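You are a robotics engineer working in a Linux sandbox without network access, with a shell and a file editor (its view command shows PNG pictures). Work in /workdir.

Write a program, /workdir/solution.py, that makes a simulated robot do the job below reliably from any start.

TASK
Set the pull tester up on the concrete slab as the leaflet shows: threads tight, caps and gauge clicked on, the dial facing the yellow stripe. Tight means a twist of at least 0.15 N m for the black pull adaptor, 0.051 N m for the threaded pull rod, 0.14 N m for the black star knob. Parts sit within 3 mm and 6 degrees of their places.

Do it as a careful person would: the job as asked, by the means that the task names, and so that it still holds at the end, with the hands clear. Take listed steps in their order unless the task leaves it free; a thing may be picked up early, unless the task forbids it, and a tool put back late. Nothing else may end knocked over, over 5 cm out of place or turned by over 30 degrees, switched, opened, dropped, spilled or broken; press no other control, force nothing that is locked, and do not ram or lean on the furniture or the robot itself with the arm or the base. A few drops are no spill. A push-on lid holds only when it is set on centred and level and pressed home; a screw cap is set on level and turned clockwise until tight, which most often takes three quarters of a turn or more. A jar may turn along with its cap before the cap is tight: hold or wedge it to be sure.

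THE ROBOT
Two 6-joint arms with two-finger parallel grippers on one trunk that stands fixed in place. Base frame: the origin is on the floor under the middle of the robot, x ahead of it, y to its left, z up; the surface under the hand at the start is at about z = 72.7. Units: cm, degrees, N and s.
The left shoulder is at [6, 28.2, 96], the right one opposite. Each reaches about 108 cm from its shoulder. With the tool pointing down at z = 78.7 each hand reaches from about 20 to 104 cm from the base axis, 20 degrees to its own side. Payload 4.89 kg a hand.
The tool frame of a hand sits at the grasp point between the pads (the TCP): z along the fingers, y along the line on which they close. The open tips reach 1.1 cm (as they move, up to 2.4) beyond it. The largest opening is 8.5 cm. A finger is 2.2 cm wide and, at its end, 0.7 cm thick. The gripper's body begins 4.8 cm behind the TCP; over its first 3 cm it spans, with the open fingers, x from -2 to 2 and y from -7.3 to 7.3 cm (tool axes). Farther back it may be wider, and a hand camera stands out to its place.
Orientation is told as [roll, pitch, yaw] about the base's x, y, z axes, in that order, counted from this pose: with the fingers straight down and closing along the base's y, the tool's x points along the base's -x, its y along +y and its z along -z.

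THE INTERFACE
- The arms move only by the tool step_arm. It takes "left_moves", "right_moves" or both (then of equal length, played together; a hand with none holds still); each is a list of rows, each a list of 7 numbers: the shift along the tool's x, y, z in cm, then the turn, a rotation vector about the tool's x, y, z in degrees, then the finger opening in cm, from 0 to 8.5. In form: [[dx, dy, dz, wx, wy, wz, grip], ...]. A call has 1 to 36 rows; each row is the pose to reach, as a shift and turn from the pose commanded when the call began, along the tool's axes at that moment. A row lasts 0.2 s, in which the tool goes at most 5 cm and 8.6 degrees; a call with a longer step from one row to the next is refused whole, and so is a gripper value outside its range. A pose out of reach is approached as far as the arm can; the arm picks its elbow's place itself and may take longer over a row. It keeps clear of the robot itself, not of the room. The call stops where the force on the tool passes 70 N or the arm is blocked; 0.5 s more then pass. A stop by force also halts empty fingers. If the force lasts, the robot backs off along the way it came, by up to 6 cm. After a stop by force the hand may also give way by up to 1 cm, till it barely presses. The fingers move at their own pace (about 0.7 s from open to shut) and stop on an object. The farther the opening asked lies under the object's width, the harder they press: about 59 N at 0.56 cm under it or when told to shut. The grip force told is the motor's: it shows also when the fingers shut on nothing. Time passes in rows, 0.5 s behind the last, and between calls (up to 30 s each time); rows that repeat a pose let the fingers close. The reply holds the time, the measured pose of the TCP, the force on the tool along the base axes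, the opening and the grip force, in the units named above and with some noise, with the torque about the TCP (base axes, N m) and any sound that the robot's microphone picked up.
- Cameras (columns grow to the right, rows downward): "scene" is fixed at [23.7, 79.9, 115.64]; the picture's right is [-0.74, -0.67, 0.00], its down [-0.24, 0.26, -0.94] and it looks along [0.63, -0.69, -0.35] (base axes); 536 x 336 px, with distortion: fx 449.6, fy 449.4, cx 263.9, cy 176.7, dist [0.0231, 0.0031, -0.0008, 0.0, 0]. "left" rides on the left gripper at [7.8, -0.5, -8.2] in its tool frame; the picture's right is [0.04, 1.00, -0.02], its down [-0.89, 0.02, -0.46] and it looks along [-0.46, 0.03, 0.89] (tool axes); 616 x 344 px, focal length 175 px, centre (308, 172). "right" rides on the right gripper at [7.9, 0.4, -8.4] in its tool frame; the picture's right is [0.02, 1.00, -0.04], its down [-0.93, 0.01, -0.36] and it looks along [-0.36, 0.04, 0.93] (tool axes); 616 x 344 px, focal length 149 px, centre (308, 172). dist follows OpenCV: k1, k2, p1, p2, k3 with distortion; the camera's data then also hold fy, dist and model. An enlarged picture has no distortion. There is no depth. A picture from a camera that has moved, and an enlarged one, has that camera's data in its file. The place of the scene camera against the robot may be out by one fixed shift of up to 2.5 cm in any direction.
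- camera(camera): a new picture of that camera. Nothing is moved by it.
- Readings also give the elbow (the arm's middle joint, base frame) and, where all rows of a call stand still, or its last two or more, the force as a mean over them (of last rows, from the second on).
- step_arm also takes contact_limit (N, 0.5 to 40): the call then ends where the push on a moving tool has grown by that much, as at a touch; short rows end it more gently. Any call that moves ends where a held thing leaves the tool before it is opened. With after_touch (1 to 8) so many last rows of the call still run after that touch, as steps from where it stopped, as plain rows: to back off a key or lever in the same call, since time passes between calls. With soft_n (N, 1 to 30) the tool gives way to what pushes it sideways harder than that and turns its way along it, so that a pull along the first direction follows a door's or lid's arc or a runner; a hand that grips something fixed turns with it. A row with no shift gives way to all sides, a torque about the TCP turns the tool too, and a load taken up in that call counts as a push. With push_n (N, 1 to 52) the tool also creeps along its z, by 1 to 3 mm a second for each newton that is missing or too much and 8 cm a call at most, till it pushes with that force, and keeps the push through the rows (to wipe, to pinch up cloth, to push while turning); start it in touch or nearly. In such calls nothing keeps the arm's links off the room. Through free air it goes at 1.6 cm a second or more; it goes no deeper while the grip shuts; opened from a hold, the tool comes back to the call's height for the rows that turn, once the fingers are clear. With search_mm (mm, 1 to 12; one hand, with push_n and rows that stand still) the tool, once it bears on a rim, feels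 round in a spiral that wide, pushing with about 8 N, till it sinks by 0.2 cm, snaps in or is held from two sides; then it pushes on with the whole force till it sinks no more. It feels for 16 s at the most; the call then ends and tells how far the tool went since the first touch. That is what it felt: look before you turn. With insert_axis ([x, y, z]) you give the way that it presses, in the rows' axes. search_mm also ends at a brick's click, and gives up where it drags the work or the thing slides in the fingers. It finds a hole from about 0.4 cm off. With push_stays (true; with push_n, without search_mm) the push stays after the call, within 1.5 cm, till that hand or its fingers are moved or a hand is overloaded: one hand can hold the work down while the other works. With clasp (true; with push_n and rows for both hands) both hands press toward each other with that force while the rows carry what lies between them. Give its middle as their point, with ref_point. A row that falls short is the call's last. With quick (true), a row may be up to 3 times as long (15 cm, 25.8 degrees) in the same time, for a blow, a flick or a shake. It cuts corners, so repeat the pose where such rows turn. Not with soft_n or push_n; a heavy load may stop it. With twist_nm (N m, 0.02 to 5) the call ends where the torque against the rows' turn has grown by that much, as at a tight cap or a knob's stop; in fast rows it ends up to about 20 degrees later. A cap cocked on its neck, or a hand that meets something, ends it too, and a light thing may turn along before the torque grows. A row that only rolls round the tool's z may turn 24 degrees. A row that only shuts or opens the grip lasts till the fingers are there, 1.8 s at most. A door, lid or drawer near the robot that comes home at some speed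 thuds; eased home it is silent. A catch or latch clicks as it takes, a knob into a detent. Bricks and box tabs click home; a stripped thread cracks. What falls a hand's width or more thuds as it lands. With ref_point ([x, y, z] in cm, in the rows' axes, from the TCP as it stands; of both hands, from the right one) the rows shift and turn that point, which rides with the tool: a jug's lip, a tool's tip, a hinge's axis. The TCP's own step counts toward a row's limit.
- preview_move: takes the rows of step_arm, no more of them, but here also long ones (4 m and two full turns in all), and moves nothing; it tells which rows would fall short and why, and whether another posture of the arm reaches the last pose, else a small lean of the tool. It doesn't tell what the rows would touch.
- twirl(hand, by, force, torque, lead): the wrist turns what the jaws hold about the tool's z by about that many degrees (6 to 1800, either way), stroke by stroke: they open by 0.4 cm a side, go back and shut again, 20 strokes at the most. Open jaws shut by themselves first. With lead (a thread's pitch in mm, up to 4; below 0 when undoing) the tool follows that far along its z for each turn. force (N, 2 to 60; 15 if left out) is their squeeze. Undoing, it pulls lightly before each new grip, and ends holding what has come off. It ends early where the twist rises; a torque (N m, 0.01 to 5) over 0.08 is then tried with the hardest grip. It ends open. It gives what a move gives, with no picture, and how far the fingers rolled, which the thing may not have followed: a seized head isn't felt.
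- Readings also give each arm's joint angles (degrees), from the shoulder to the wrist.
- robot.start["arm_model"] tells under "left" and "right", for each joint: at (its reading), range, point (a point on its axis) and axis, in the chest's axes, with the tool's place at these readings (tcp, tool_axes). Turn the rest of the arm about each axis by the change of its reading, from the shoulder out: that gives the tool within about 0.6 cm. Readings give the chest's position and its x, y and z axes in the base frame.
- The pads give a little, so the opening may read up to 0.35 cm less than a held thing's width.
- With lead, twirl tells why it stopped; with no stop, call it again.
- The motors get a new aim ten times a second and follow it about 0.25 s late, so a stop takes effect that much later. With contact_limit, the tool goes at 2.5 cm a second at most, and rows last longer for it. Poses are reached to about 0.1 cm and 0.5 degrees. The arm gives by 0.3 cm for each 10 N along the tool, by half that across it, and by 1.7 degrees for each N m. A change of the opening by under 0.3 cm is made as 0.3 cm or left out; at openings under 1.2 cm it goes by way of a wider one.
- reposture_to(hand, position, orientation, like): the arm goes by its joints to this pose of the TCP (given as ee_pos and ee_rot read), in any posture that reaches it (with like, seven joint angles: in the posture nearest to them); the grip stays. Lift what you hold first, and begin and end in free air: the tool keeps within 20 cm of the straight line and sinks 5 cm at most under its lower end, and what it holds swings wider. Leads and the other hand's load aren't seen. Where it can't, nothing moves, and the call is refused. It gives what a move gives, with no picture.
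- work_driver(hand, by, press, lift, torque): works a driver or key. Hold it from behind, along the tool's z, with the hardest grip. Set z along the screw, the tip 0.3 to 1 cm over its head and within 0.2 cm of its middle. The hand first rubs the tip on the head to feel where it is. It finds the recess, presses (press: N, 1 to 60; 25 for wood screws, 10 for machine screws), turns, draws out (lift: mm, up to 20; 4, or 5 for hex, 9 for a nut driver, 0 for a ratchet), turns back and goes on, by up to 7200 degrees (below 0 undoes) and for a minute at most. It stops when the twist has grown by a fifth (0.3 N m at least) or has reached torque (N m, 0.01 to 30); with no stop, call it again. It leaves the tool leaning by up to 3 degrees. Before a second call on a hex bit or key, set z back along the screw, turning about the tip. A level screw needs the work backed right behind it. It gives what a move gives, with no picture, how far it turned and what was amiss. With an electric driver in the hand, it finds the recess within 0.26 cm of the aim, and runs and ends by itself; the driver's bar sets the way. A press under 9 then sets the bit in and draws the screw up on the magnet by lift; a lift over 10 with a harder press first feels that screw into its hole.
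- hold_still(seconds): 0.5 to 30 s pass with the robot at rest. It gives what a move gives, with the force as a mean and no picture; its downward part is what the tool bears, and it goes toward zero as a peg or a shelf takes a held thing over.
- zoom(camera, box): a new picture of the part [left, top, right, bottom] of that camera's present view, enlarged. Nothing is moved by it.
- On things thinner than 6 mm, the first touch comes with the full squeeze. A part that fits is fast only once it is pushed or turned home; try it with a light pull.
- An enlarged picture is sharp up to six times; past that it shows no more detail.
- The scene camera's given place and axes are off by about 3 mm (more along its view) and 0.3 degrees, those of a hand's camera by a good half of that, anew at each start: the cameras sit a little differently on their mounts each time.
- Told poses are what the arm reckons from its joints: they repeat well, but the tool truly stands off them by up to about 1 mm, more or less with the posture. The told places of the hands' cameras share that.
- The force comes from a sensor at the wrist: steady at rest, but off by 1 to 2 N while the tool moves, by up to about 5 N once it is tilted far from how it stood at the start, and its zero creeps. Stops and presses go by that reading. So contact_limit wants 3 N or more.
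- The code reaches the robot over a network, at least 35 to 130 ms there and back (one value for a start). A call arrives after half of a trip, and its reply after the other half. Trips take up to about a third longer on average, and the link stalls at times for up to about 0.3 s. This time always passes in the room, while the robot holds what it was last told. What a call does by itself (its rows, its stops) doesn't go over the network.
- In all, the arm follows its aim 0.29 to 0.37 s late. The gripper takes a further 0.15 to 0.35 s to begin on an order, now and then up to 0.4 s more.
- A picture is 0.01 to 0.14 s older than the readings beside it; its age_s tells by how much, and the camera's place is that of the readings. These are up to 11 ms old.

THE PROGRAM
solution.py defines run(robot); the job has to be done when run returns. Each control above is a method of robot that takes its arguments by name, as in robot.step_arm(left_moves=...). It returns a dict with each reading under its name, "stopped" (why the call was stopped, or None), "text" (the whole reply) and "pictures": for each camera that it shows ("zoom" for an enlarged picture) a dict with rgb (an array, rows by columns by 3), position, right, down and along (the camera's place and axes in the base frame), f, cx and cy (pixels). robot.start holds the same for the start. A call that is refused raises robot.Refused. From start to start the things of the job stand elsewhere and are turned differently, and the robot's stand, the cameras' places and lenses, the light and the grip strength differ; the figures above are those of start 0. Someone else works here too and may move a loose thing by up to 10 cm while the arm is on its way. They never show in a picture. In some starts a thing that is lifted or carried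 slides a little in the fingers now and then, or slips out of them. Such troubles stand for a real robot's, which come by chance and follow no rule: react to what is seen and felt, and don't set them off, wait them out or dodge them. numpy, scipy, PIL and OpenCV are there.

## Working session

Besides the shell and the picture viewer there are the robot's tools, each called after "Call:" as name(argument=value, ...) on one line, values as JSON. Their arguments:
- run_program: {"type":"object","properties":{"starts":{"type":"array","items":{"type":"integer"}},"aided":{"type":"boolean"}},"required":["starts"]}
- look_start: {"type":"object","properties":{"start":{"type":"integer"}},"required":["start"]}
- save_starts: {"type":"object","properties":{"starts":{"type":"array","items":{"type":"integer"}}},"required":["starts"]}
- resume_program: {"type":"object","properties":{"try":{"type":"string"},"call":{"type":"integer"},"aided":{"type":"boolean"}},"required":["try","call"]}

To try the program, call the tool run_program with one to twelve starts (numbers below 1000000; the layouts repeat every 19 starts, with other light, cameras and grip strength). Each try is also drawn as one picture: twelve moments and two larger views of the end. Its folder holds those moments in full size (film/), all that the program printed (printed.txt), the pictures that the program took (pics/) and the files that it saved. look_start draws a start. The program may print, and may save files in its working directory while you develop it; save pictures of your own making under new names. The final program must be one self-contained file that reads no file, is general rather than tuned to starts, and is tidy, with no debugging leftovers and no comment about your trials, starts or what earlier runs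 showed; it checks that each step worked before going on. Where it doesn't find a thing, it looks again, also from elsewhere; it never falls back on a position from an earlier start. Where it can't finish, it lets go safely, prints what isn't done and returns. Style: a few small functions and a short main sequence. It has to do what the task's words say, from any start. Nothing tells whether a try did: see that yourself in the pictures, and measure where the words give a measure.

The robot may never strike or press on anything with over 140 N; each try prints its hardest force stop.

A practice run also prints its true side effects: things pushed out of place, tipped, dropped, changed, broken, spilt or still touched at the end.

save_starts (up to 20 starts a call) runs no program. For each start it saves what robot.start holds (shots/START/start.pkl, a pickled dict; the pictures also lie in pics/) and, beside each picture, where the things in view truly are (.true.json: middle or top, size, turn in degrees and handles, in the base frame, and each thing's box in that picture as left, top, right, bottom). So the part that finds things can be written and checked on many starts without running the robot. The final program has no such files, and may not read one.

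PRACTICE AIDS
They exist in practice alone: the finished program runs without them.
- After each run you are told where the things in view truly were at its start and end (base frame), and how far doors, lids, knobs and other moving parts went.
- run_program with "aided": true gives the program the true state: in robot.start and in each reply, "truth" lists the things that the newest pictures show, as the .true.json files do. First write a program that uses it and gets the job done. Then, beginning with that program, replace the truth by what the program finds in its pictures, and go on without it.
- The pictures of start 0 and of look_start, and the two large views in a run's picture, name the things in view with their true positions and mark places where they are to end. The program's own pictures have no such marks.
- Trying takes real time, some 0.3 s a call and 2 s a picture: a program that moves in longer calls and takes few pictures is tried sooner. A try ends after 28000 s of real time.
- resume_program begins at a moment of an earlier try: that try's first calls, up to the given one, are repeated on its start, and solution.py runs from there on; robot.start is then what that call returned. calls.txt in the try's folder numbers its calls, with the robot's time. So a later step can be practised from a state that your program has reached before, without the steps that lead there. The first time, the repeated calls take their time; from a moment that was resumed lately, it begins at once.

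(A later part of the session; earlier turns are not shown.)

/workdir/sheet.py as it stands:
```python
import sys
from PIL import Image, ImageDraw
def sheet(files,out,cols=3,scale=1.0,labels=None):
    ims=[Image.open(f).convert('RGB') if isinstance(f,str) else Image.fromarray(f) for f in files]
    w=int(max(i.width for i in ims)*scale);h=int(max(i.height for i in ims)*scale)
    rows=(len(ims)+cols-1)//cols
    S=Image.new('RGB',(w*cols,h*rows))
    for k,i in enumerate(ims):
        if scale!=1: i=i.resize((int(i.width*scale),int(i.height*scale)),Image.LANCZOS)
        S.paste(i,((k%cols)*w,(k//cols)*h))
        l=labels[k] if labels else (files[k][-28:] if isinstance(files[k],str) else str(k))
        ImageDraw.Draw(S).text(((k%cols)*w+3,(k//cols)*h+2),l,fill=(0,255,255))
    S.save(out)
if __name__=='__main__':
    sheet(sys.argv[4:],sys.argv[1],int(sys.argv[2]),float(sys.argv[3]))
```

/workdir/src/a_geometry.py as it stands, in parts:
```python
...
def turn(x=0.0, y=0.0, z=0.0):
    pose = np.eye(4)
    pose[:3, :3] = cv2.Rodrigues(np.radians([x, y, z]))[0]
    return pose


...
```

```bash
        hand, tool = come_over(bench, part, tools, width + SPARE)
        hand.move(tool, pace=0.4, contact_limit=6)
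    hand.load, stopped = hand.load[:0], ""
    for _ in range(6):
        stopped = stopped or hand.call(hand.robot.twirl, hand=hand.name, by=720, torque=kind.twist,
                                       lead=float(1.85 * bench.size))
    part.pose = bench.slab.pose @ part.seat
    release(hand, part)
    if "twist" not in stopped:
        raise Trouble("its thread didn't come tight")


def face_stripe(bench, gauge):
    """Takes the gauge by its faces and turns it in its socket until the dial faces the stripe."""
    width = 2.2 * bench.size
    grasp = shift(z=tip(width)) @ DOWNWARD
    for _ in range(3):
        wanted = wrap(bearing((bench.slab.pose @ gauge.seat)[:3, 0]) - bearing(gauge.pose[:3, 0]))
        if abs(wanted) < 1.5:
            return
        tools = [on_axis(bench, gauge) @ turn(z=side) @ grasp for side in (90, -90)]
        hand, tool = come_over(bench, gauge, tools, width + SPARE)
        hand.move(tool, pace=0.4, contact_limit=6)
        hand.grip(width - 0.3)
        roll = hand.posture(tool)[1]
        swivel = about(tool[:3, 3], turn(z=np.clip(roll + wanted, -160, 160) - roll))
        hand.move(swivel @ tool)
        gauge.pose = swivel @ gauge.pose
        release(hand, gauge)


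def press_home(bench, part):
    """Presses on a part with the shut fingertips, harder and harder, until it is heard to click."""
    top = carry(bench.slab.pose @ part.seat, part.shape.points[:, 2].max() * UP)
    tools = [shift(*top + tip(0) * UP) @ turn(z=bearing(bench.slab.pose[:3, 0]) + yaw) @ DOWNWARD for yaw in (0, 180)]
    hand, tool = come_over(bench, part, tools, 0)
    hand.grip(0)
    hand.move(shift(z=-0.3) @ tool, pace=0.2, contact_limit=4)
    for force in (22, 38, 52, 52):
        hand.push(force, 6)
        if clicked(bench):
            break
    hand.move(shift(z=1) @ tool, pace=0.5)
    hand.opening = 7
    hand.move(hand.within_reach(shift(z=2.5) @ tool))
    if not clicked(bench):
        raise Trouble("it didn't click")


def clicked(bench):
    return any(sound in hand.sounds for hand in bench.hands for sound in ("snap", "click"))


# ---------------------------------------------------------------- the job

def confirm(bench, part):
    """Looks whether a part sits in its place."""
    hand, shape = bench.busy, part.shape
    seat = hand.slab @ part.seat
    view = hand.look(carry(seat, shape.middle), shape.radius + 1)
    spins = range(0, 60, 10) if part.kind.period in (36, 60) else [0]
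    pose, quality = max((fit([view], shape, seat @ turn(z=spin), np.array([.005, .05, .1, 0, 0, 3, 0]))
                         for spin in spins), key=lambda result: result[1])
    part.pose = pose
    if quality < 0.25 or norm((pose - seat)[:3, 3]) > 0.3:
        raise Trouble("it doesn't sit in its place")
    return quality


def fetch_early(bench):
    """Brings parts nearer that will be out of reach once the tester stands in the way."""
    for index, part in enumerate(bench.parts):
        built = [Thing(other.shape, bench.slab.pose @ other.seat) for other in bench.parts[:index]]
        if part.pose is not None and not plan_seating(bench, part, bench.fixtures + built + bench.parts[index + 1:]):
            room = [thing for thing in bench.fixtures + bench.parts if thing is not part]
            if shift_part(bench, part, plan_relay(bench, part, room), to_seat=False):
                release(bench.busy, part)


def install(bench, part):
    room = [thing for thing in bench.fixtures + bench.parts if thing is not part]
    for hand in bench.hands:
        hand.sounds = ""
    for _ in range(6):
        if bench.seated(part):
            break
        plan = plan_seating(bench, part, room)
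        if plan:
            shift_part(bench, part, plan, to_seat=True)
        elif shift_part(bench, part, plan_relay(bench, part, room), to_seat=False):
            release(bench.busy, part)
    if part.kind.twist:
        screw_down(bench, part)
    elif len(bench.busy.load):
        release(bench.busy, part)
    if part.name == "gauge":
        face_stripe(bench, part)
    if part.kind.clicks:
        press_home(bench, part)
    confirm(bench, part)


def persist(bench, part):
    for _ in range(3):
        try:
            return install(bench, part)
        except Trouble as trouble:
            print(f"The {part.name}: {trouble}.")
            hand = bench.busy
            point = hand.pose[:3, 3]
            hand.load = hand.load[:0]
            hand.grip(min(8.5, hand.read("finger_gap") + SPARE))
            look_around(bench, part, point)
            if part.pose is None:
                break
    raise Trouble(f"the {part.name} isn't in place")


def run(robot):
    bench = Bench(robot)
    take_stock(bench)
    fetch_early(bench)
    for part in bench.parts:
        persist(bench, part)
    travel(bench, bench.busy, bench.busy.home)
EOF
cat > dev/trace.py <<'EOF'


# ================= dev only
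import sys,pickle,time,base64,zlib,traceback
np.set_printoptions(suppress=True,linewidth=200,precision=2)
DEV={'n':0,'t':0,'truth':{},'bench':None}
class Proxy:
    def __init__(s,r): s.r=r; s.start=r.start; s.Refused=r.Refused; note(r.start)
    def __getattr__(s,k):
        def f(**a):
            r=getattr(s.r,k)(**a); DEV['n']+=1; note(r)
            if k not in('zoom','camera','preview_move'):
                h=a.get('hand') or ('left' if 'left_moves' in a else 'right')
                ex=[l[:100] for l in r['text'].split('\n') if not l.startswith(('left_','right_','chest','time'))]
                o={x:(np.round(v,2).tolist() if x!='hand' else '') for x,v in a.items() if 'moves' not in x and x not in('hand','insert_axis')}
                print(f"      . {DEV['n']} {r['time']} {h[0]} {o or ''}",r[h+'_ee_pos'],r[h+'_ee_rot'],'F',r[h+'_ft_force'],'g',r[h+'_finger_gap'],r[h+'_grip_force'],*ex)
            return r
        return f
def note(r):
    DEV['t']=r.get('time',DEV['t'])
    fresh={}
    for t in r.get('truth') or []: fresh.setdefault(t['name'].split()[-1],[]).append(t)
    for k,v in fresh.items(): DEV['truth'][k]=v+[dict(t,old=1) for t in DEV['truth'].get(k,[]) if all(norm(np.subtract(t['centre'],u['centre']))>1 for u in v)][:1]
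def ps(P): return 'None' if P is None else f"{P[:3,3]} yaw {bearing(P[:3,0]):.1f} tilt {np.degrees(np.arccos(np.clip(P[2,2],-1,1))):.1f}"
def versus(part,pose=None):
    pose=part.pose if pose is None else pose; ts=DEV['truth'].get(part.name.split()[-1])
    if not ts: return ''
    if pose is None: return 'TRUE '+str([(t['centre'],t['tilt']) for t in ts])
    m=carry(pose,part.shape.middle); t=min(ts,key=lambda t:norm(m-t['centre'])); return f"err {m-t['centre']} true tilt {t['tilt']}"+(' (old)' if t.get('old') else '')
def state(b):
    return dict(size=b.size,busy=b.busy and b.busy.name,ground=b.ground,hands=[(h.mount,h.slab,h.opening) for h in b.hands],
                fixtures=[(t.shape.made,t.pose) for t in b.fixtures],board=b.fixtures.index(b.board),parts=[p.pose for p in b.parts])
_si=Shape.__init__
def _shape(s,bodies,size=1.0): _si(s,bodies,size); s.made=(bodies,size)
Shape.__init__=_shape
def trace(name,say,before=None):
    if name not in globals(): return
    f=globals()[name]
    def g(*a,**k):
        if before: before(*a,**k)
        t=time.process_time()
        try: r=f(*a,**k)
        except Trouble as e: print(f"  {name} !! {e} [{DEV['n']}] fits",np.array(DEV.get('q',[])[-3:])); raise
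        x=say(r,*a,**k)
        if x is not None: print(f"  {name} [{DEV['n']} t={DEV['t']:.0f} cpu={time.process_time()-t:.1f}]",x)
        return r
    globals()[name]=g
def _mark(bench,part,*a,**k):
    i=bench.parts.index(part); print(f"== {i} {part.name} call {DEV['n']} t={DEV['t']}"); pickle.dump((DEV['n'],state(bench)),open(f'state{i}.pkl','wb')); sys.stdout.flush()
    if i>=STOP_AT: raise SystemExit
def _plan(r,bench,part,*a): return f"{part.name} "+('None' if r is None else f"{r.hand.name} grasp {r.grasp[:3,3]} pick {ps(part.pose@r.grasp@DOWNWARD)} put {ps(r.goal@r.grasp@DOWNWARD)}")
trace('fit',lambda r,*a,**k:DEV.setdefault('q',[]).append(r[1]))
trace('find_fixture',lambda r,*a:f"{ps(r[0])} size {r[1]:.3f} q {r[2]:.2f}")
trace('measure_slab',lambda r,b,h:f"{h.name} {ps(h.slab)} size {r:.4f} mount {h.mount[:3,3]} {turn_of(h.mount)} true {[(t['centre'],t['yaw'],round(t['size'][0]/24,4),round(t['foot_top_z'][0]+t['size'][0]/4,2)) for t in DEV['truth'].get('slab',[])]}")
trace('search',lambda r,b,a,p,*x,**k:f"{p.name} q {r:.2f} {ps(p.pose)} {versus(p)}")
trace('plan_seating',_plan); trace('plan_relay',_plan)
trace('inspect',lambda r,h,p:f"{p.name} q {np.array(DEV['q'][-3:])} {ps(p.pose)} {versus(p)}")
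trace('slide_in_hand',lambda r,h,p,seen:f"{p.name} q {np.array(DEV['q'][-3:])} {'SLID' if r is not SAME else ''} {carry(r@seen,p.shape.middle)-carry(seen,p.shape.middle)} {turn_of(r)} {versus(p,h.pose@r@seen)}")
trace('lower',lambda r,h,g,*a,**k:f"{r} off {(h.pose-g)[:3,3]}")
trace('confirm',lambda r,b,p:f"{p.name} q {r:.2f} off {ps(inv(b.busy.slab@p.seat)@p.pose)} {versus(p)} {[h.sounds for h in b.hands]}")
trace('persist',lambda *a,**k:None,_mark)
if RESUME:
    def take_stock(b):
        i,S=pickle.loads(zlib.decompress(base64.b64decode(RESUME)))
        b.size=S['size']; b.ground=S['ground']; b.fixtures=[Thing(Shape(*m),p) for m,p in S['fixtures']]; b.slab=b.fixtures[0]; b.board=b.fixtures[S['board']]
        for h,(m,sl,o) in zip(b.hands,S['hands']):
            h.mount,h.slab,h.opening=m,sl,o
            if h.name==S['busy']: b.busy=h
        b.parts=list_parts(b.size)
        for p,q in zip(b.parts,S['parts']): p.pose=q
        f=persist; globals()['persist']=lambda b,p,*a,**k: f(b,p,*a,**k) if b.parts.index(p)>=i else True
    def fetch_early(b): pass
_run=run
def run(robot):
    so=sys.stdout; sys.stdout=open('log.txt','w'); msg='done'
    try:
        robot=Proxy(robot)
        if RESUME:
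            pics={n:robot.r.camera(camera=n)['pictures'][n] for n in('left','right')}
            robot.start=dict(robot.r.hold_still(seconds=0.5),pictures=pics); DEV['n']=CALL0+3
        _run(robot)
    except SystemExit: msg='stop'
    except Exception as e: traceback.print_exc(file=sys.stdout); msg='EXC '+repr(e)[:100]
    finally: print('END',msg); sys.stdout.close(); sys.stdout=so
EOF
python3 - <<'EOF'
f='/workdir/src/g_bench.py'; s=open(f).read()
s=s.replace('''def take_stock(bench):''','''def list_parts(size):
    return [Thing(Shape(KINDS[name].bodies, size), None, name, KINDS[name],
                  shift(*np.multiply(place, size)) @ turn(z=-90 * (name in FACING_STRIPE))) for name, *place in SEATS]


def take_stock(bench):''').replace("    find_surroundings(bench, views)\n    area","    find_surroundings(bench, views)\n    bench.parts = list_parts(bench.size)\n    area")
open(f,'w').write(s)
EOF
cat > build.py <<'EOF'
"""build.py [final] [stop=N] [resume=TRY:STEP] [extra=file]"""
import sys,glob,pickle,base64,zlib
A=dict(a.split('=') if '=' in a else (a,1) for a in sys.argv[1:])
s=''.join(open(f).read() for f in sorted(glob.glob('/workdir/src/*.py')))
if 'final' not in A:
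    R=None; n=0
    if 'resume' in A:
        t,i=A['resume'].split(':'); n,S=pickle.load(open(f'/workdir/runs/{t}/state{i}.pkl','rb')); R=base64.b64encode(zlib.compress(pickle.dumps((int(i),S)))); print('resume',t,'call',n)
    s+=f"\nSTOP_AT={A.get('stop',99)}\nRESUME={R!r}\nCALL0={n}\n"+open('/workdir/dev/trace.py').read()
    if 'extra' in A: s+=open(A['extra']).read()
compile(s,'solution.py','exec'); open('/workdir/solution.py','w').write(s)
EOF
cat > ed.py <<'EOF'
import glob
def sub(a,b):
    hits=[f for f in glob.glob('/workdir/src/*.py')+['/workdir/dev/trace.py'] if a in open(f).read()]
    assert len(hits)==1 and open(hits[0]).read().count(a)==1,(a,hits)
    s=open(hits[0]).read(); open(hits[0],'w').write(s.replace(a,b))
def redef(name,text):
    """replace top-level def/class `name` by text"""
    import re
    for f in glob.glob('/workdir/src/*.py'):
        s=open(f).read(); m=re.search(rf'^(def|class) {name}\b.*?(?=^\n\n\S|\n\n\Z|\Z)',s,re.S|re.M)
        if m:
            rest=s[m.end():].lstrip('\n'); new=text.strip('\n')
            open(f,'w').write(s[:m.start()]+(new+'\n\n\n' if new else '')+rest); return
    raise KeyError(name)
EOF
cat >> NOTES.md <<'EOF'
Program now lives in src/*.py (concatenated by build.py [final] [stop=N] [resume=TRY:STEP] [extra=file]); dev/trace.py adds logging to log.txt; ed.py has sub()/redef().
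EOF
python3 build.py stop=0 && python3 - <<'EOF'
import numpy as np
exec(open('/workdir/solution.py').read())
import truthlib
class R: start=truthlib.start(0)
h=Hand(R,'right'); print(h.posture(h.pose), h.posture(h.pose@turn(z=-40))[1])
exec(open('/workdir/dev/core.py').read()); g=Hand(R,'right'); print(g.posture(g.pose),g.posture(g.pose@turn(z=-40)))
EOF
```

```text
(array([[ 68.14, -32.57, 127.38],
       [ 58.16, -31.94, 127.36],
       [ 57.33, -45.22, 127.36]]), np.float64(3.5878175377005794)) 43.58781753770058
(np.float64(60.23479054511885), np.float64(3.5878175377005794), np.float64(0.00010921987151341597)) (np.float64(60.23479054511885), np.float64(43.58781753770058), np.float64(0.00010921987151341597))
```

```bash
cd /workdir && python3 build.py
```

```text
(no output)
```

Call:
run_program(starts=[0,1,5,11], aided=true)

```text
start 0: the program ran to its end; ended at 106 s after 70 calls; force stops 0; side effects: none; picture: runs/013_start0/film.png
truly, at the start (base frame, cm): tester foot plate middle [68.5, 33.5, 73.3], turned 132.0 degrees; red tester bridge middle [84.7, 42.2, 73.8], turned 170.0 degrees; blue load cell middle [88.2, 28.5, 74.1], turned 166.0 degrees; tester leg middle [92.0, -13.8, 79.1], turned 112.0 degrees; bearing washer middle [83.6, -20.7, 74.7], turned -93.0 degrees; tester leg middle [91.9, -19.4, 79.1], turned 110.0 degrees; bearing washer middle [83.4, -27.4, 74.7], turned 95.0 degrees; brass ball cage middle [83.8, -14.0, 74.7], turned -89.0 degrees; black pull adaptor middle [97.6, -6.1, 74.3], turned 5.0 degrees; threaded pull rod middle [91.7, -25.1, 80.6], turned 53.0 degrees; black star knob middle [71.4, -33.2, 75.3], turned -92.0 degrees; load gauge middle [105.1, -11.6, 73.8], turned 20.0 degrees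; black leg cap middle [65.3, -9.6, 73.6], turned 97.0 degrees; black leg cap middle [105.5, 6.6, 73.6], turned -83.0 degrees; concrete test slab middle [85.1, 8.4, 76.6], turned -84.0 degrees; tester parts board middle [83.0, -22.7, 74.1], turned -92.0 degrees
truly, at the end (base frame, cm): tester foot plate middle [68.5, 33.5, 73.3], turned 132.0 degrees; red tester bridge middle [84.7, 42.2, 73.8], turned 170.0 degrees; blue load cell middle [88.2, 28.5, 74.1], turned 166.0 degrees; tester leg middle [92.0, -13.8, 79.1], turned 112.0 degrees; bearing washer middle [83.6, -20.7, 74.7], turned -93.0 degrees; tester leg middle [91.9, -19.4, 79.1], turned 110.0 degrees; bearing washer middle [83.4, -27.4, 74.7], turned 95.0 degrees; brass ball cage middle [83.8, -14.0, 74.7], turned -89.0 degrees; black pull adaptor middle [97.6, -6.1, 74.3], turned 5.0 degrees; threaded pull rod middle [91.7, -25.1, 80.6], turned 53.0 degrees; black star knob middle [71.4, -33.2, 75.3], turned -92.0 degrees; load gauge middle [105.1, -11.6, 73.8], turned 20.0 degrees; black leg cap middle [65.3, -9.6, 73.6], turned 97.0 degrees; black leg cap middle [105.5, 6.6, 73.6], turned -83.0 degrees; concrete test slab middle [85.1, 8.4, 76.6], turned -84.0 degrees; pull tester leaflet middle [108.8, 36.9, 85.6], turned -84.0 degrees

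start 1: the program ran to its end; ended at 571 s after 207 calls; force stops 0; side effects: none; picture: runs/013_start1/film.png
truly, at the start (base frame, cm): tester foot plate middle [40.7, 12.5, 73.2], turned -99.0 degrees; red tester bridge middle [52.5, 25.9, 73.7], turned -101.0 degrees; blue load cell middle [61.8, 11.7, 74.0], turned -161.0 degrees; tester leg middle [59.9, -27.7, 78.7], turned 24.0 degrees; bearing washer middle [52.6, -30.0, 74.5], turned -76.0 degrees; tester leg middle [61.2, -32.8, 78.7], turned -52.0 degrees; bearing washer middle [54.1, -36.0, 74.5], turned 94.0 degrees; brass ball cage middle [55.7, -42.0, 74.6], turned -60.0 degrees; black pull adaptor middle [79.3, -12.2, 74.2], turned 80.0 degrees; threaded pull rod middle [62.5, -37.9, 80.0], turned -76.0 degrees; black star knob middle [38.7, -46.0, 74.2], turned 154.0 degrees; load gauge middle [46.7, -34.7, 74.6], turned 97.0 degrees; black leg cap middle [42.3, -7.6, 73.5], turned 17.0 degrees; black leg cap middle [75.8, -27.7, 73.5], turned 135.0 degrees; concrete test slab middle [57.7, -8.4, 76.3], turned -61.0 degrees; tester parts board middle [54.1, -38.0, 73.9], turned -76.0 degrees
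truly, at the end (base frame, cm): tester foot plate middle [57.0, -8.0, 78.9], turned -85.0 degrees; red tester bridge middle [52.5, 25.9, 73.7], turned -101.0 degrees; blue load cell middle [61.8, 11.7, 74.0], turned -161.0 degrees; tester leg middle [59.9, -27.7, 78.7], turned 24.0 degrees; bearing washer middle [52.6, -30.0, 74.5], turned -76.0 degrees; tester leg middle [61.2, -32.8, 78.7], turned -52.0 degrees; bearing washer middle [54.1, -36.0, 74.5], turned 94.0 degrees; brass ball cage middle [55.7, -42.0, 74.6], turned -60.0 degrees; black pull adaptor middle [57.0, -8.0, 79.9], turned -99.0 degrees; threaded pull rod middle [57.0, -8.0, 87.1], turned -65.0 degrees; black star knob middle [38.7, -46.0, 74.2], turned 154.0 degrees; load gauge middle [46.7, -34.7, 74.6], turned 97.0 degrees; black leg cap middle [42.3, -7.6, 73.5], turned 17.0 degrees; black leg cap middle [75.8, -27.7, 73.5], turned 135.0 degrees; concrete test slab middle [57.0, -8.0, 76.3], turned -85.0 degrees; pull tester leaflet middle [78.1, 13.2, 85.1], turned -88.0 degrees

start 5: the program ran to its end; ended at 565 s after 201 calls; force stops 0; side effects: none; picture: runs/013_start5/film.png
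truly, at the start (base frame, cm): tester foot plate middle [53.5, 34.6, 73.7], turned -116.0 degrees; red tester bridge middle [64.4, 36.7, 74.1], turned -90.0 degrees; blue load cell middle [76.9, 24.9, 74.4], turned -55.0 degrees; tester leg middle [77.2, -11.9, 79.0], turned 77.0 degrees; bearing washer middle [70.2, -18.9, 75.0], turned -76.0 degrees; tester leg middle [77.9, -22.1, 79.0], turned -3.0 degrees; bearing washer middle [70.6, -24.8, 75.0], turned 116.0 degrees; brass ball cage middle [69.8, -12.8, 75.0], turned 76.0 degrees; black pull adaptor middle [88.0, -32.1, 74.6], turned -24.0 degrees; threaded pull rod middle [77.6, -17.0, 80.3], turned -54.0 degrees; black star knob middle [61.1, -37.8, 74.6], turned -80.0 degrees; load gauge middle [71.8, -36.7, 74.2], turned 50.0 degrees; black leg cap middle [82.9, -12.1, 73.9], turned 141.0 degrees; black leg cap middle [55.9, 6.8, 73.9], turned -155.0 degrees; tester parts board middle [69.9, -20.7, 74.4], turned -86.0 degrees; concrete test slab middle [69.2, 9.1, 76.7], turned -112.0 degrees
truly, at the end (base frame, cm): tester foot plate middle [69.5, 9.2, 79.3], turned -139.0 degrees; red tester bridge middle [64.4, 36.7, 74.1], turned -90.0 degrees; blue load cell middle [76.9, 24.9, 74.4], turned -55.0 degrees; tester leg middle [77.2, -11.9, 79.0], turned 77.0 degrees; bearing washer middle [70.2, -18.9, 75.0], turned -76.0 degrees; tester leg middle [77.9, -22.1, 79.0], turned -3.0 degrees; bearing washer middle [70.6, -24.8, 75.0], turned 116.0 degrees; brass ball cage middle [69.8, -12.8, 75.0], turned 76.0 degrees; black pull adaptor middle [69.4, 9.2, 80.2], turned 162.0 degrees; threaded pull rod middle [69.4, 9.2, 87.2], turned -33.0 degrees; black star knob middle [61.1, -37.8, 74.6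], turned -80.0 degrees; load gauge middle [79.2, -2.7, 74.2], turned 135.0 degrees; black leg cap middle [82.9, -12.1, 73.9], turned 141.0 degrees; black leg cap middle [54.3, 8.6, 73.9], turned -132.0 degrees; concrete test slab middle [69.4, 9.2, 76.7], turned -139.0 degrees; pull tester leaflet middle [97.0, 28.2, 87.4], turned -88.0 degrees

start 11: the program ran to its end; ended at 13 s after 11 calls; force stops 1, the hardest at 137 N; side effects: none; picture: runs/013_start11/film.png
truly, at the start (base frame, cm): tester foot plate middle [28.9, 19.5, 73.2], turned -121.0 degrees; red tester bridge middle [47.8, 34.5, 73.6], turned -44.0 degrees; blue load cell middle [39.2, 48.9, 74.0], turned -106.0 degrees; tester leg middle [55.9, -19.1, 78.6], turned -125.0 degrees; bearing washer middle [48.3, -9.3, 74.5], turned -91.0 degrees; tester leg middle [55.9, -13.9, 78.6], turned -89.0 degrees; bearing washer middle [48.4, -21.5, 74.5], turned 79.0 degrees; brass ball cage middle [48.4, -15.4, 74.5], turned -89.0 degrees; black pull adaptor middle [56.3, 10.0, 74.2], turned 178.0 degrees; threaded pull rod middle [55.8, -8.7, 79.9], turned 151.0 degrees; black star knob middle [40.9, -15.3, 75.0], turned 9.0 degrees; load gauge middle [27.7, -28.9, 73.7], turned -179.0 degrees; black leg cap middle [71.6, 2.1, 73.5], turned 59.0 degrees; black leg cap middle [34.2, -36.6, 73.5], turned -135.0 degrees; concrete test slab middle [43.6, 9.5, 76.2], turned -99.0 degrees; pull tester leaflet middle [71.9, 32.7, 86.4], turned -91.0 degrees
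truly, at the end (base frame, cm): tester foot plate middle [28.9, 19.5, 73.2], turned -121.0 degrees; red tester bridge middle [47.8, 34.5, 73.6], turned -44.0 degrees; blue load cell middle [39.2, 48.9, 74.0], turned -106.0 degrees; tester leg middle [55.9, -19.1, 78.6], turned -125.0 degrees; bearing washer middle [48.3, -9.3, 74.5], turned -91.0 degrees; tester leg middle [55.9, -13.9, 78.6], turned -89.0 degrees; bearing washer middle [48.4, -21.5, 74.5], turned 79.0 degrees; brass ball cage middle [48.4, -15.4, 74.5], turned -89.0 degrees; black pull adaptor middle [56.3, 10.0, 74.2], turned 178.0 degrees; threaded pull rod middle [55.8, -8.7, 79.9], turned 151.0 degrees; black star knob middle [40.9, -15.3, 75.0], turned 9.0 degrees; load gauge middle [27.7, -28.9, 73.7], turned -179.0 degrees; black leg cap middle [71.6, 2.1, 73.5], turned 59.0 degrees; black leg cap middle [34.2, -36.6, 73.5], turned -135.0 degrees; pull tester leaflet middle [71.9, 32.7, 86.4], turned -91.0 degrees; tester parts board middle [47.9, -17.3, 73.9], turned -89.0 degrees
```

```bash
cd /workdir; for d in runs/013*; do echo $d; grep -E "END|!!|Error|^The" $d/log.txt | cut -c1-200; done
```

```text
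runs/013_start0
  plan_relay !! neither hand has a way to take it [70] fits [0.47 0.27 0.27]
END EXC Trouble('neither hand has a way to take it')
runs/013_start1
The adaptor: it doesn't go onto its seat.
  confirm !! it doesn't sit in its place [139] fits [0.45 0.49 0.62]
The adaptor: it doesn't sit in its place.
The pull rod: it doesn't go onto its seat.
  plan_relay !! neither hand has a way to take it [197] fits [0.29 0.27 0.26]
The pull rod: neither hand has a way to take it.
  persist !! the pull rod isn't in place [207] fits [0.17 0.14 0.24]
END EXC Trouble("the pull rod isn't in place")
runs/013_start11
END EXC Trouble('the left arm was stopped on its way')
runs/013_start5
The adaptor: it doesn't go onto its seat.
The pull rod: it doesn't go onto its seat.
  persist !! the pull rod isn't in place [201] fits [0.35 0.1  0.18]
END EXC Trouble("the pull rod isn't in place")
```

```bash
cd /workdir && grep -v "^   *File\|^    [a-z]" runs/013_start11/log.txt | head -12 | tail -4 | cut -c1-220; grep -v "^      \." runs/013_start1/log.txt | cut -c1-210 | head -48; grep -E "twirl|torque|search_mm|contact" runs/013_start1/log.txt | cut -c7-330 | sed -n 6,20p | sed 's/the force on the tool changed by as much.*//'
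```

```text
Traceback (most recent call last):
== 0 foot plate call 70 t=101.0
  plan_seating [70 t=101 cpu=0.1] foot plate left grasp [0.   0.   2.17] pick [40.73 12.71 74.9 ] yaw -98.7 tilt 0.0 put [57.66 -8.39 80.6 ] yaw -61.4 tilt 0.0
  inspect [73 t=136 cpu=0.1] foot plate q [0.85 0.86 0.86] [40.69 12.6  72.72] yaw -98.6 tilt 0.0 err [-0.01  0.1   0.1 ] true tilt 0
  slide_in_hand [81 t=147 cpu=0.2] foot plate q [0.82 0.88 0.82]  [0. 0. 0.] [0. 0. 0.] err [-0.14 -0.01  0.07] true tilt 0
  lower [84 t=168 cpu=0.0] False off [-0.05  0.05 -0.05]
  slide_in_hand [86 t=170 cpu=0.2] foot plate q [0.82 0.87 0.66] SLID [ 0.01  0.02 -0.11] [-0.01  0.11 -0.08] err [-0.09  0.07  0.12] true tilt 0
  lower [88 t=175 cpu=0.0] True off [-0.01  0.    0.05]
  confirm [91 t=178 cpu=0.0] foot plate q 0.79 off [ 0.04 -0.04  0.03] yaw 0.2 tilt 0.0 err [-0.06  0.06  0.12] true tilt 0 ['', '']
== 1 adaptor call 91 t=177.7
  plan_seating [91 t=178 cpu=0.2] adaptor right grasp [-0.    0.    4.23] pick [ 79.33 -12.13  76.96] yaw 112.7 tilt 0.0 put [57.66 -8.39 82.65] yaw 13.6 tilt 0.0
  inspect [96 t=189 cpu=0.1] adaptor q [0.84 0.85 0.47] [ 79.39 -12.1   72.72] yaw 170.2 tilt 0.0 err [0.09 0.1  0.05] true tilt 0
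  slide_in_hand [105 t=203 cpu=0.1] adaptor q [0.72 0.7  0.59] SLID [-0.09  0.02  0.2 ] [-0.   -1.11  0.03] err [ 0.24  0.12 -0.07] true tilt 0
  lower [108 t=224 cpu=0.0] False off [ 0.08 -0.07  0.56]
  slide_in_hand [110 t=226 cpu=0.1] adaptor q [0.59 0.74 0.6 ] SLID [-0.09  0.02  0.17] [ 0.02 -1.61  0.03] err [ 0.2   0.08 -0.07] true tilt 1
  lower [113 t=247 cpu=0.0] False off [ 0.02 -0.02  0.58]
. 88 174.8 l {'contact_limit': 3.5} [57.67, -8.45, 80.48] [0.0, -0.3, -61.3] F [0.1, 0.8, -2.2] g 5.14 91.0 left joints allow a turn about the tool's z of: [140.0, -200.0] stopped in row 13 (left hand): 
. 98 192.5 r {'contact_limit': 6} [79.39, -12.09, 76.98] [-0.1, 0.2, 110.0] F [0.0, -0.4, 0.2] g 3.39 0.1 right joints allow a turn about the tool's z of: [270.0, -70.0]
. 107 206.8 r {'contact_limit': 3.5} [57.73, -8.4, 83.65] [-0.1, 1.0, 13.9] F [-0.1, -0.1, -0.1] g 1.78 94.0 right joints allow a turn about the tool's z of: [160.0, -180.0] stopped in row 7 (right hand): 
. 108 224.3 r {'push_n': 8, 'search_mm': 4} [57.82, -8.41, 83.45] [0.2, 1.1, 13.5] F [-2.7, 0.7, 8.3] g 1.78 93.6 right joints allow a turn about the tool's z of: [160.0, -180.0] the right tool went since the first touch: [0.05, -0.01, 0.0]
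. 112 229.3 r {'contact_limit': 3.5} [57.8, -8.37, 83.45] [0.1, 1.9, 13.6] F [0.7, -0.3, -0.4] g 1.78 94.0 right joints allow a turn about the tool's z of: [160.0, -180.0] stopped in row 8 (right hand): 
. 113 246.6 r {'push_n': 8, 'search_mm': 4} [57.78, -8.36, 83.44] [0.1, 2.0, 13.9] F [-4.7, -2.9, 8.1] g 1.78 93.9 right joints allow a turn about the tool's z of: [160.0, -180.0] the right tool went since the first touch: [-0.03, 0.01, 0.0]
. 117 251.7 r {'contact_limit': 3.5} [57.82, -8.33, 83.41] [0.0, 3.4, 13.4] F [-0.5, -0.2, 0.0] g 1.78 93.5 right joints allow a turn about the tool's z of: [160.0, -180.0] stopped in row 8 (right hand): 
. 118 268.9 r {'push_n': 8, 'search_mm': 4} [57.79, -8.28, 83.41] [0.0, 3.4, 13.5] F [-2.1, -1.7, 9.6] g 1.78 93.8 right joints allow a turn about the tool's z of: [160.0, -180.0] the right tool went since the first touch: [-0.03, 0.05, 0.0]
. 133 294.3 r {'contact_limit': 6} [57.76, -8.31, 83.55] [-0.1, 0.2, 13.4] F [0.2, 0.0, -0.3] g 3.46 0.0 right joints allow a turn about the tool's z of: [160.0, -180.0]
. 134 347.1 r {'by': 720, 'torque': 0.25, 'lead': 1.76} [57.68, -8.29, 83.23] [-0.2, 0.1, 13.4] F [0.1, -0.7, 0.0] g 2.8 0.0 fingers rolled: 720.0 strokes: 6
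. 135 400.1 r {'by': 720, 'torque': 0.25, 'lead': 1.76} [57.63, -8.3, 82.84] [-0.1, 0.2, 13.4] F [-0.3, -0.5, 0.6] g 2.8 0.3 fingers rolled: 720.0 strokes: 6
. 136 415.1 r {'by': 720, 'torque': 0.25, 'lead': 1.76} [57.6, -8.27, 82.82] [-0.2, 0.2, -60.9] F [0.2, -0.7, -0.7] g 2.8 0.2 fingers rolled: 68.0 strokes: 3 stopped: the twist at the wrist rose to the torque asked for
. 154 444.3 r {'contact_limit': 6} [57.72, -8.29, 83.49] [-0.2, -0.1, 2.7] F [0.2, -0.9, 0.9] g 3.39 0.1 right joints allow a turn about the tool's z of: [150.0, -190.0]
. 155 456.9 r {'by': 720, 'torque': 0.25, 'lead': 1.76} [57.7, -8.26, 83.5] [-0.3, -0.1, -6.9] F [-0.2, -0.8, 0.1] g 2.8 0.0 fingers rolled: 1.0 strokes: 2 stopped: the twist at the wrist rose to the torque asked for
. 164 468.9 r {'contact_limit': 6} [62.59, -37.85, 85.07] [-0.1, -0.1, -1.9] F [-0.2, -0.7, 0.5] g 2.8 0.1 right joints allow a turn about the tool's z of: [180.0, -160.0]
```

```bash
cd /workdir && cat > lg.sh <<'EOF'
#!/bin/bash
# lg.sh RUN FROM TO : log between two call numbers
awk -v a=$2 -v b=$3 '/^      \. /{n=$2} n>=a && n<=b' /workdir/runs/$1/log.txt | sed -E "s/(left|right) joints allow a turn[^]]*\]//; s/stopped in row ([0-9]+) \((left|right) hand\): the force on the tool changed.*/TOUCH/; s/; the commanded.*//; s/^      \. //; s/, /,/g" | cut -c1-${4:-190}
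EOF
chmod +x lg.sh; ./lg.sh 013_start1 163 197; grep -E "measure_slab|find_fix|search.*gauge" runs/013_start[05]/log.txt | cut -c12-220
```

```text
163 465.8 r  [62.55,-37.83,89.42] [-0.1,-0.1,-1.9] F [-0.1,-0.3,-0.1] g 2.8 0.1 
164 468.9 r {'contact_limit': 6} [62.59,-37.85,85.07] [-0.1,-0.1,-1.9] F [-0.2,-0.7,0.5] g 2.8 0.1 
165 470.9 r  [62.6,-37.84,84.98] [-0.1,-0.1,-1.9] F [0.0,-0.8,0.4] g 1.12 93.6 
167 473.3 r  [62.55,-37.83,89.39] [-0.1,-0.1,-1.9] F [0.4,-0.2,-2.1] g 1.12 93.6 
168 474.6 r  [62.56,-37.85,96.46] [-0.1,-0.1,-1.9] F [0.3,-0.6,-1.6] g 1.12 93.4 
169 477.0 r  [57.65,-8.3,96.44] [0.2,-0.1,13.8] F [0.1,-1.0,-1.0] g 1.12 93.7 
170 478.0 r  [57.81,-8.36,94.45] [0.2,-0.1,13.8] F [0.1,-0.1,-0.5] g 1.12 93.7 
  slide_in_hand [171 t=478 cpu=0.2] pull rod q [0.57 0.64 0.58]  [0. 0. 0.] [0. 0. 0.] err [0.08 0.05 0.12] true tilt 0
172 479.5 r  [57.78,-8.25,92.72] [-0.3,-0.2,13.3] F [0.8,-0.4,-2.0] g 1.12 93.6 
173 481.1 r {'contact_limit': 3.5} [57.74,-8.24,92.1] [-0.2,-0.3,13.3] F [-0.6,0.1,-0.1] g 1.08 94.0  TOUCH
174 498.3 r {'push_n': 8,'search_mm': 4} [57.81,-8.3,92.11] [0.1,-0.1,13.4] F [0.6,0.7,5.6] g 1.08 93.4  the right tool went since the first touch: [0.05,-0.03,0.0]
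  lower [174 t=498 cpu=0.0] False off [0.01 0.01 0.94]
175 499.8 r  [57.75,-8.31,93.39] [-0.2,0.4,13.4] F [-0.3,-0.5,-2.3] g 1.08 93.4 
  slide_in_hand [176 t=500 cpu=0.2] pull rod q [0.58 0.61 0.56]  [0. 0. 0.] [0. 0. 0.] err [0.08 0.06 0.16] true tilt 1
177 501.0 r  [57.78,-8.41,92.74] [-0.1,-0.2,13.9] F [0.0,-0.7,-0.7] g 1.08 93.7 
178 502.6 r {'contact_limit': 3.5} [57.86,-8.28,92.12] [0.0,-0.6,13.9] F [2.7,1.1,-1.0] g 1.08 94.0  TOUCH
179 519.9 r {'push_n': 8,'search_mm': 4} [57.91,-8.28,92.11] [0.0,-0.6,13.3] F [1.7,0.1,5.7] g 1.08 93.8  the right tool went since the first touch: [0.04,-0.01,0.0]
  lower [179 t=520 cpu=0.0] False off [0.11 0.03 0.94]
180 521.3 r  [57.84,-8.32,93.35] [0.0,-0.2,13.3] F [0.1,0.0,-1.4] g 1.08 93.2 
  slide_in_hand [181 t=521 cpu=0.2] pull rod q [0.56 0.62 0.48] SLID [ 0.1   0.02 -0.19] [0.   1.77 0.01] err [0.02 0.08 0.31] true tilt 0
182 522.6 r  [57.74,-8.36,92.57] [0.2,-1.9,14.0] F [0.3,-0.3,-0.9] g 1.08 93.6 
183 523.8 r {'contact_limit': 3.5} [57.81,-8.31,92.25] [0.2,-1.8,14.0] F [0.0,-0.2,0.8] g 1.08 93.6  TOUCH
184 541.1 r {'push_n': 8,'search_mm': 4} [57.21,-7.93,92.08] [0.0,-1.6,14.0] F [-3.1,-3.5,8.0] g 1.12 93.0  the right tool went since the first touch: [-0.59,0.38,-0.17]
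  lower [184 t=541 cpu=0.0] False off [-0.55  0.41  1.1 ]
185 542.5 r  [57.32,-7.82,93.2] [0.1,-1.5,14.0] F [0.4,-0.4,-1.1] g 1.12 93.8 
The pull rod: it doesn't go onto its seat.
186 544.1 r  [57.32,-7.82,93.2] [0.1,-1.5,14.0] F [0.3,-0.4,-0.1] g 2.76 0.0 
187 545.8 r  [57.23,-7.87,106.98] [0.1,-1.7,14.0] F [0.0,-0.8,-0.3] g 8.5 0.3 
188 547.0 r  [54.34,-14.81,107.02] [-0.1,0.2,-0.3] F [0.1,0.1,-0.5] g 8.5 0.1 
190 548.8 r  [68.35,-14.81,107.02] [-0.1,0.1,0.3] F [-0.5,0.0,0.0] g 8.5 0.0 
191 549.8 r  [68.34,-14.81,107.03] [-0.1,0.0,-0.2] F [-0.3,-0.7,-0.6] g 8.5 0.0 
193 551.6 r  [68.27,-0.79,107.06] [0.2,-0.2,-0.1] F [0.0,-0.8,0.0] g 8.5 0.1 
194 552.6 r  [68.32,-0.89,106.97] [0.1,0.2,0.3] F [-0.5,-0.9,0.5] g 8.5 0.1 
196 554.4 r  [54.29,-0.77,106.96] [-0.2,-0.2,-0.2] F [0.1,-0.7,0.1] g 8.5 0.1 
  search [197 t=554 cpu=5.3] pull rod q 0.38 [69.4   4.77 75.08] yaw 92.8 tilt 92.0 err [ 12.68   6.98 -12.22] true tilt 0
  plan_seating [197 t=554 cpu=0.4] pull rod None
  plan_relay !! neither hand has a way to take it [197] fits [0.29 0.27 0.26]
The pull rod: neither hand has a way to take it.
art0/log.txt:  find_fixture [38 t=42 cpu=3.3] [85.13  8.38 78.74] yaw -84.4 tilt 0.0 size 1.020 q 0.57
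art0/log.txt:  measure_slab [53 t=72 cpu=1.1] right [85.07  8.41 78.92] yaw -84.1 tilt 0.0 size 1.0194 mount [0.11 0.18 0.03] [-0.05  0.15 -0.23] true [([85.1, 8.4, 76.6], -84.0, 1.025, 78.85)]
art0/log.txt:  measure_slab [70 t=105 cpu=1.0] left [85.05  8.42 78.87] yaw -84.5 tilt 0.0 size 1.0234 mount [ 0.13 -0.01 -0.08] [ 0.06 -0.16  0.11] true [([85.1, 8.4, 76.6], -84.0, 1.025, 78.85)]
art0/log.txt:  find_fixture [70 t=105 cpu=1.1] [ 83.11 -22.65  72.74] yaw -91.6 tilt 0.0 size 1.021 q 0.46
art0/log.txt:  find_fixture [70 t=105 cpu=1.6] [99.57 35.82 72.83] yaw -84.3 tilt 0.0 size 0.972 q 0.36
art0/log.txt:  search [70 t=105 cpu=4.5] gauge q 0.40 [105.48 -12.68  73.87] yaw -70.9 tilt 90.0 err [-0.01  0.02  0.07] true tilt 90
art5/log.txt:  find_fixture [38 t=41 cpu=3.1] [69.28  9.19 78.4 ] yaw -111.6 tilt 0.0 size 0.924 q 0.63
art5/log.txt:  measure_slab [53 t=70 cpu=1.0] right [69.18  9.12 78.71] yaw -111.8 tilt 0.0 size 0.9259 mount [ 0.04 -0.01  0.16] [-0.12  0.23  0.14] true [([69.2, 9.1, 76.7], -112.0, 0.9292, 78.67)]
art5/log.txt:  measure_slab [70 t=102 cpu=1.1] left [69.19  9.18 78.78] yaw -111.6 tilt 0.0 size 0.9263 mount [ 0.    0.05 -0.3 ] [0.12 0.08 0.05] true [([69.2, 9.1, 76.7], -112.0, 0.9292, 78.67)]
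art5/log.txt:  find_fixture [70 t=102 cpu=1.1] [ 69.85 -20.76  73.23] yaw -86.2 tilt 0.0 size 0.924 q 0.57
art5/log.txt:  find_fixture [70 t=102 cpu=1.7] [86.72 27.92 72.86] yaw -87.8 tilt 0.0 size 1.077 q 0.39
art5/log.txt:  search [70 t=102 cpu=4.6] gauge q 0.41 [ 72.56 -37.37  74.24] yaw -90.7 tilt 90.0 err [0.78 0.39 0.04] true tilt 90
```

```bash
cd /workdir && ls runs/013_start1/pics/*zoom.png | wc -l; python3 sheet.py v1.jpg 4 0.6 $(ls runs/013_start1/pics/*zoom.png | sed -n '29,56p' | sed -n '2p;5,10p;14,15p;19,22p;24,26p')
```

```text
61
```

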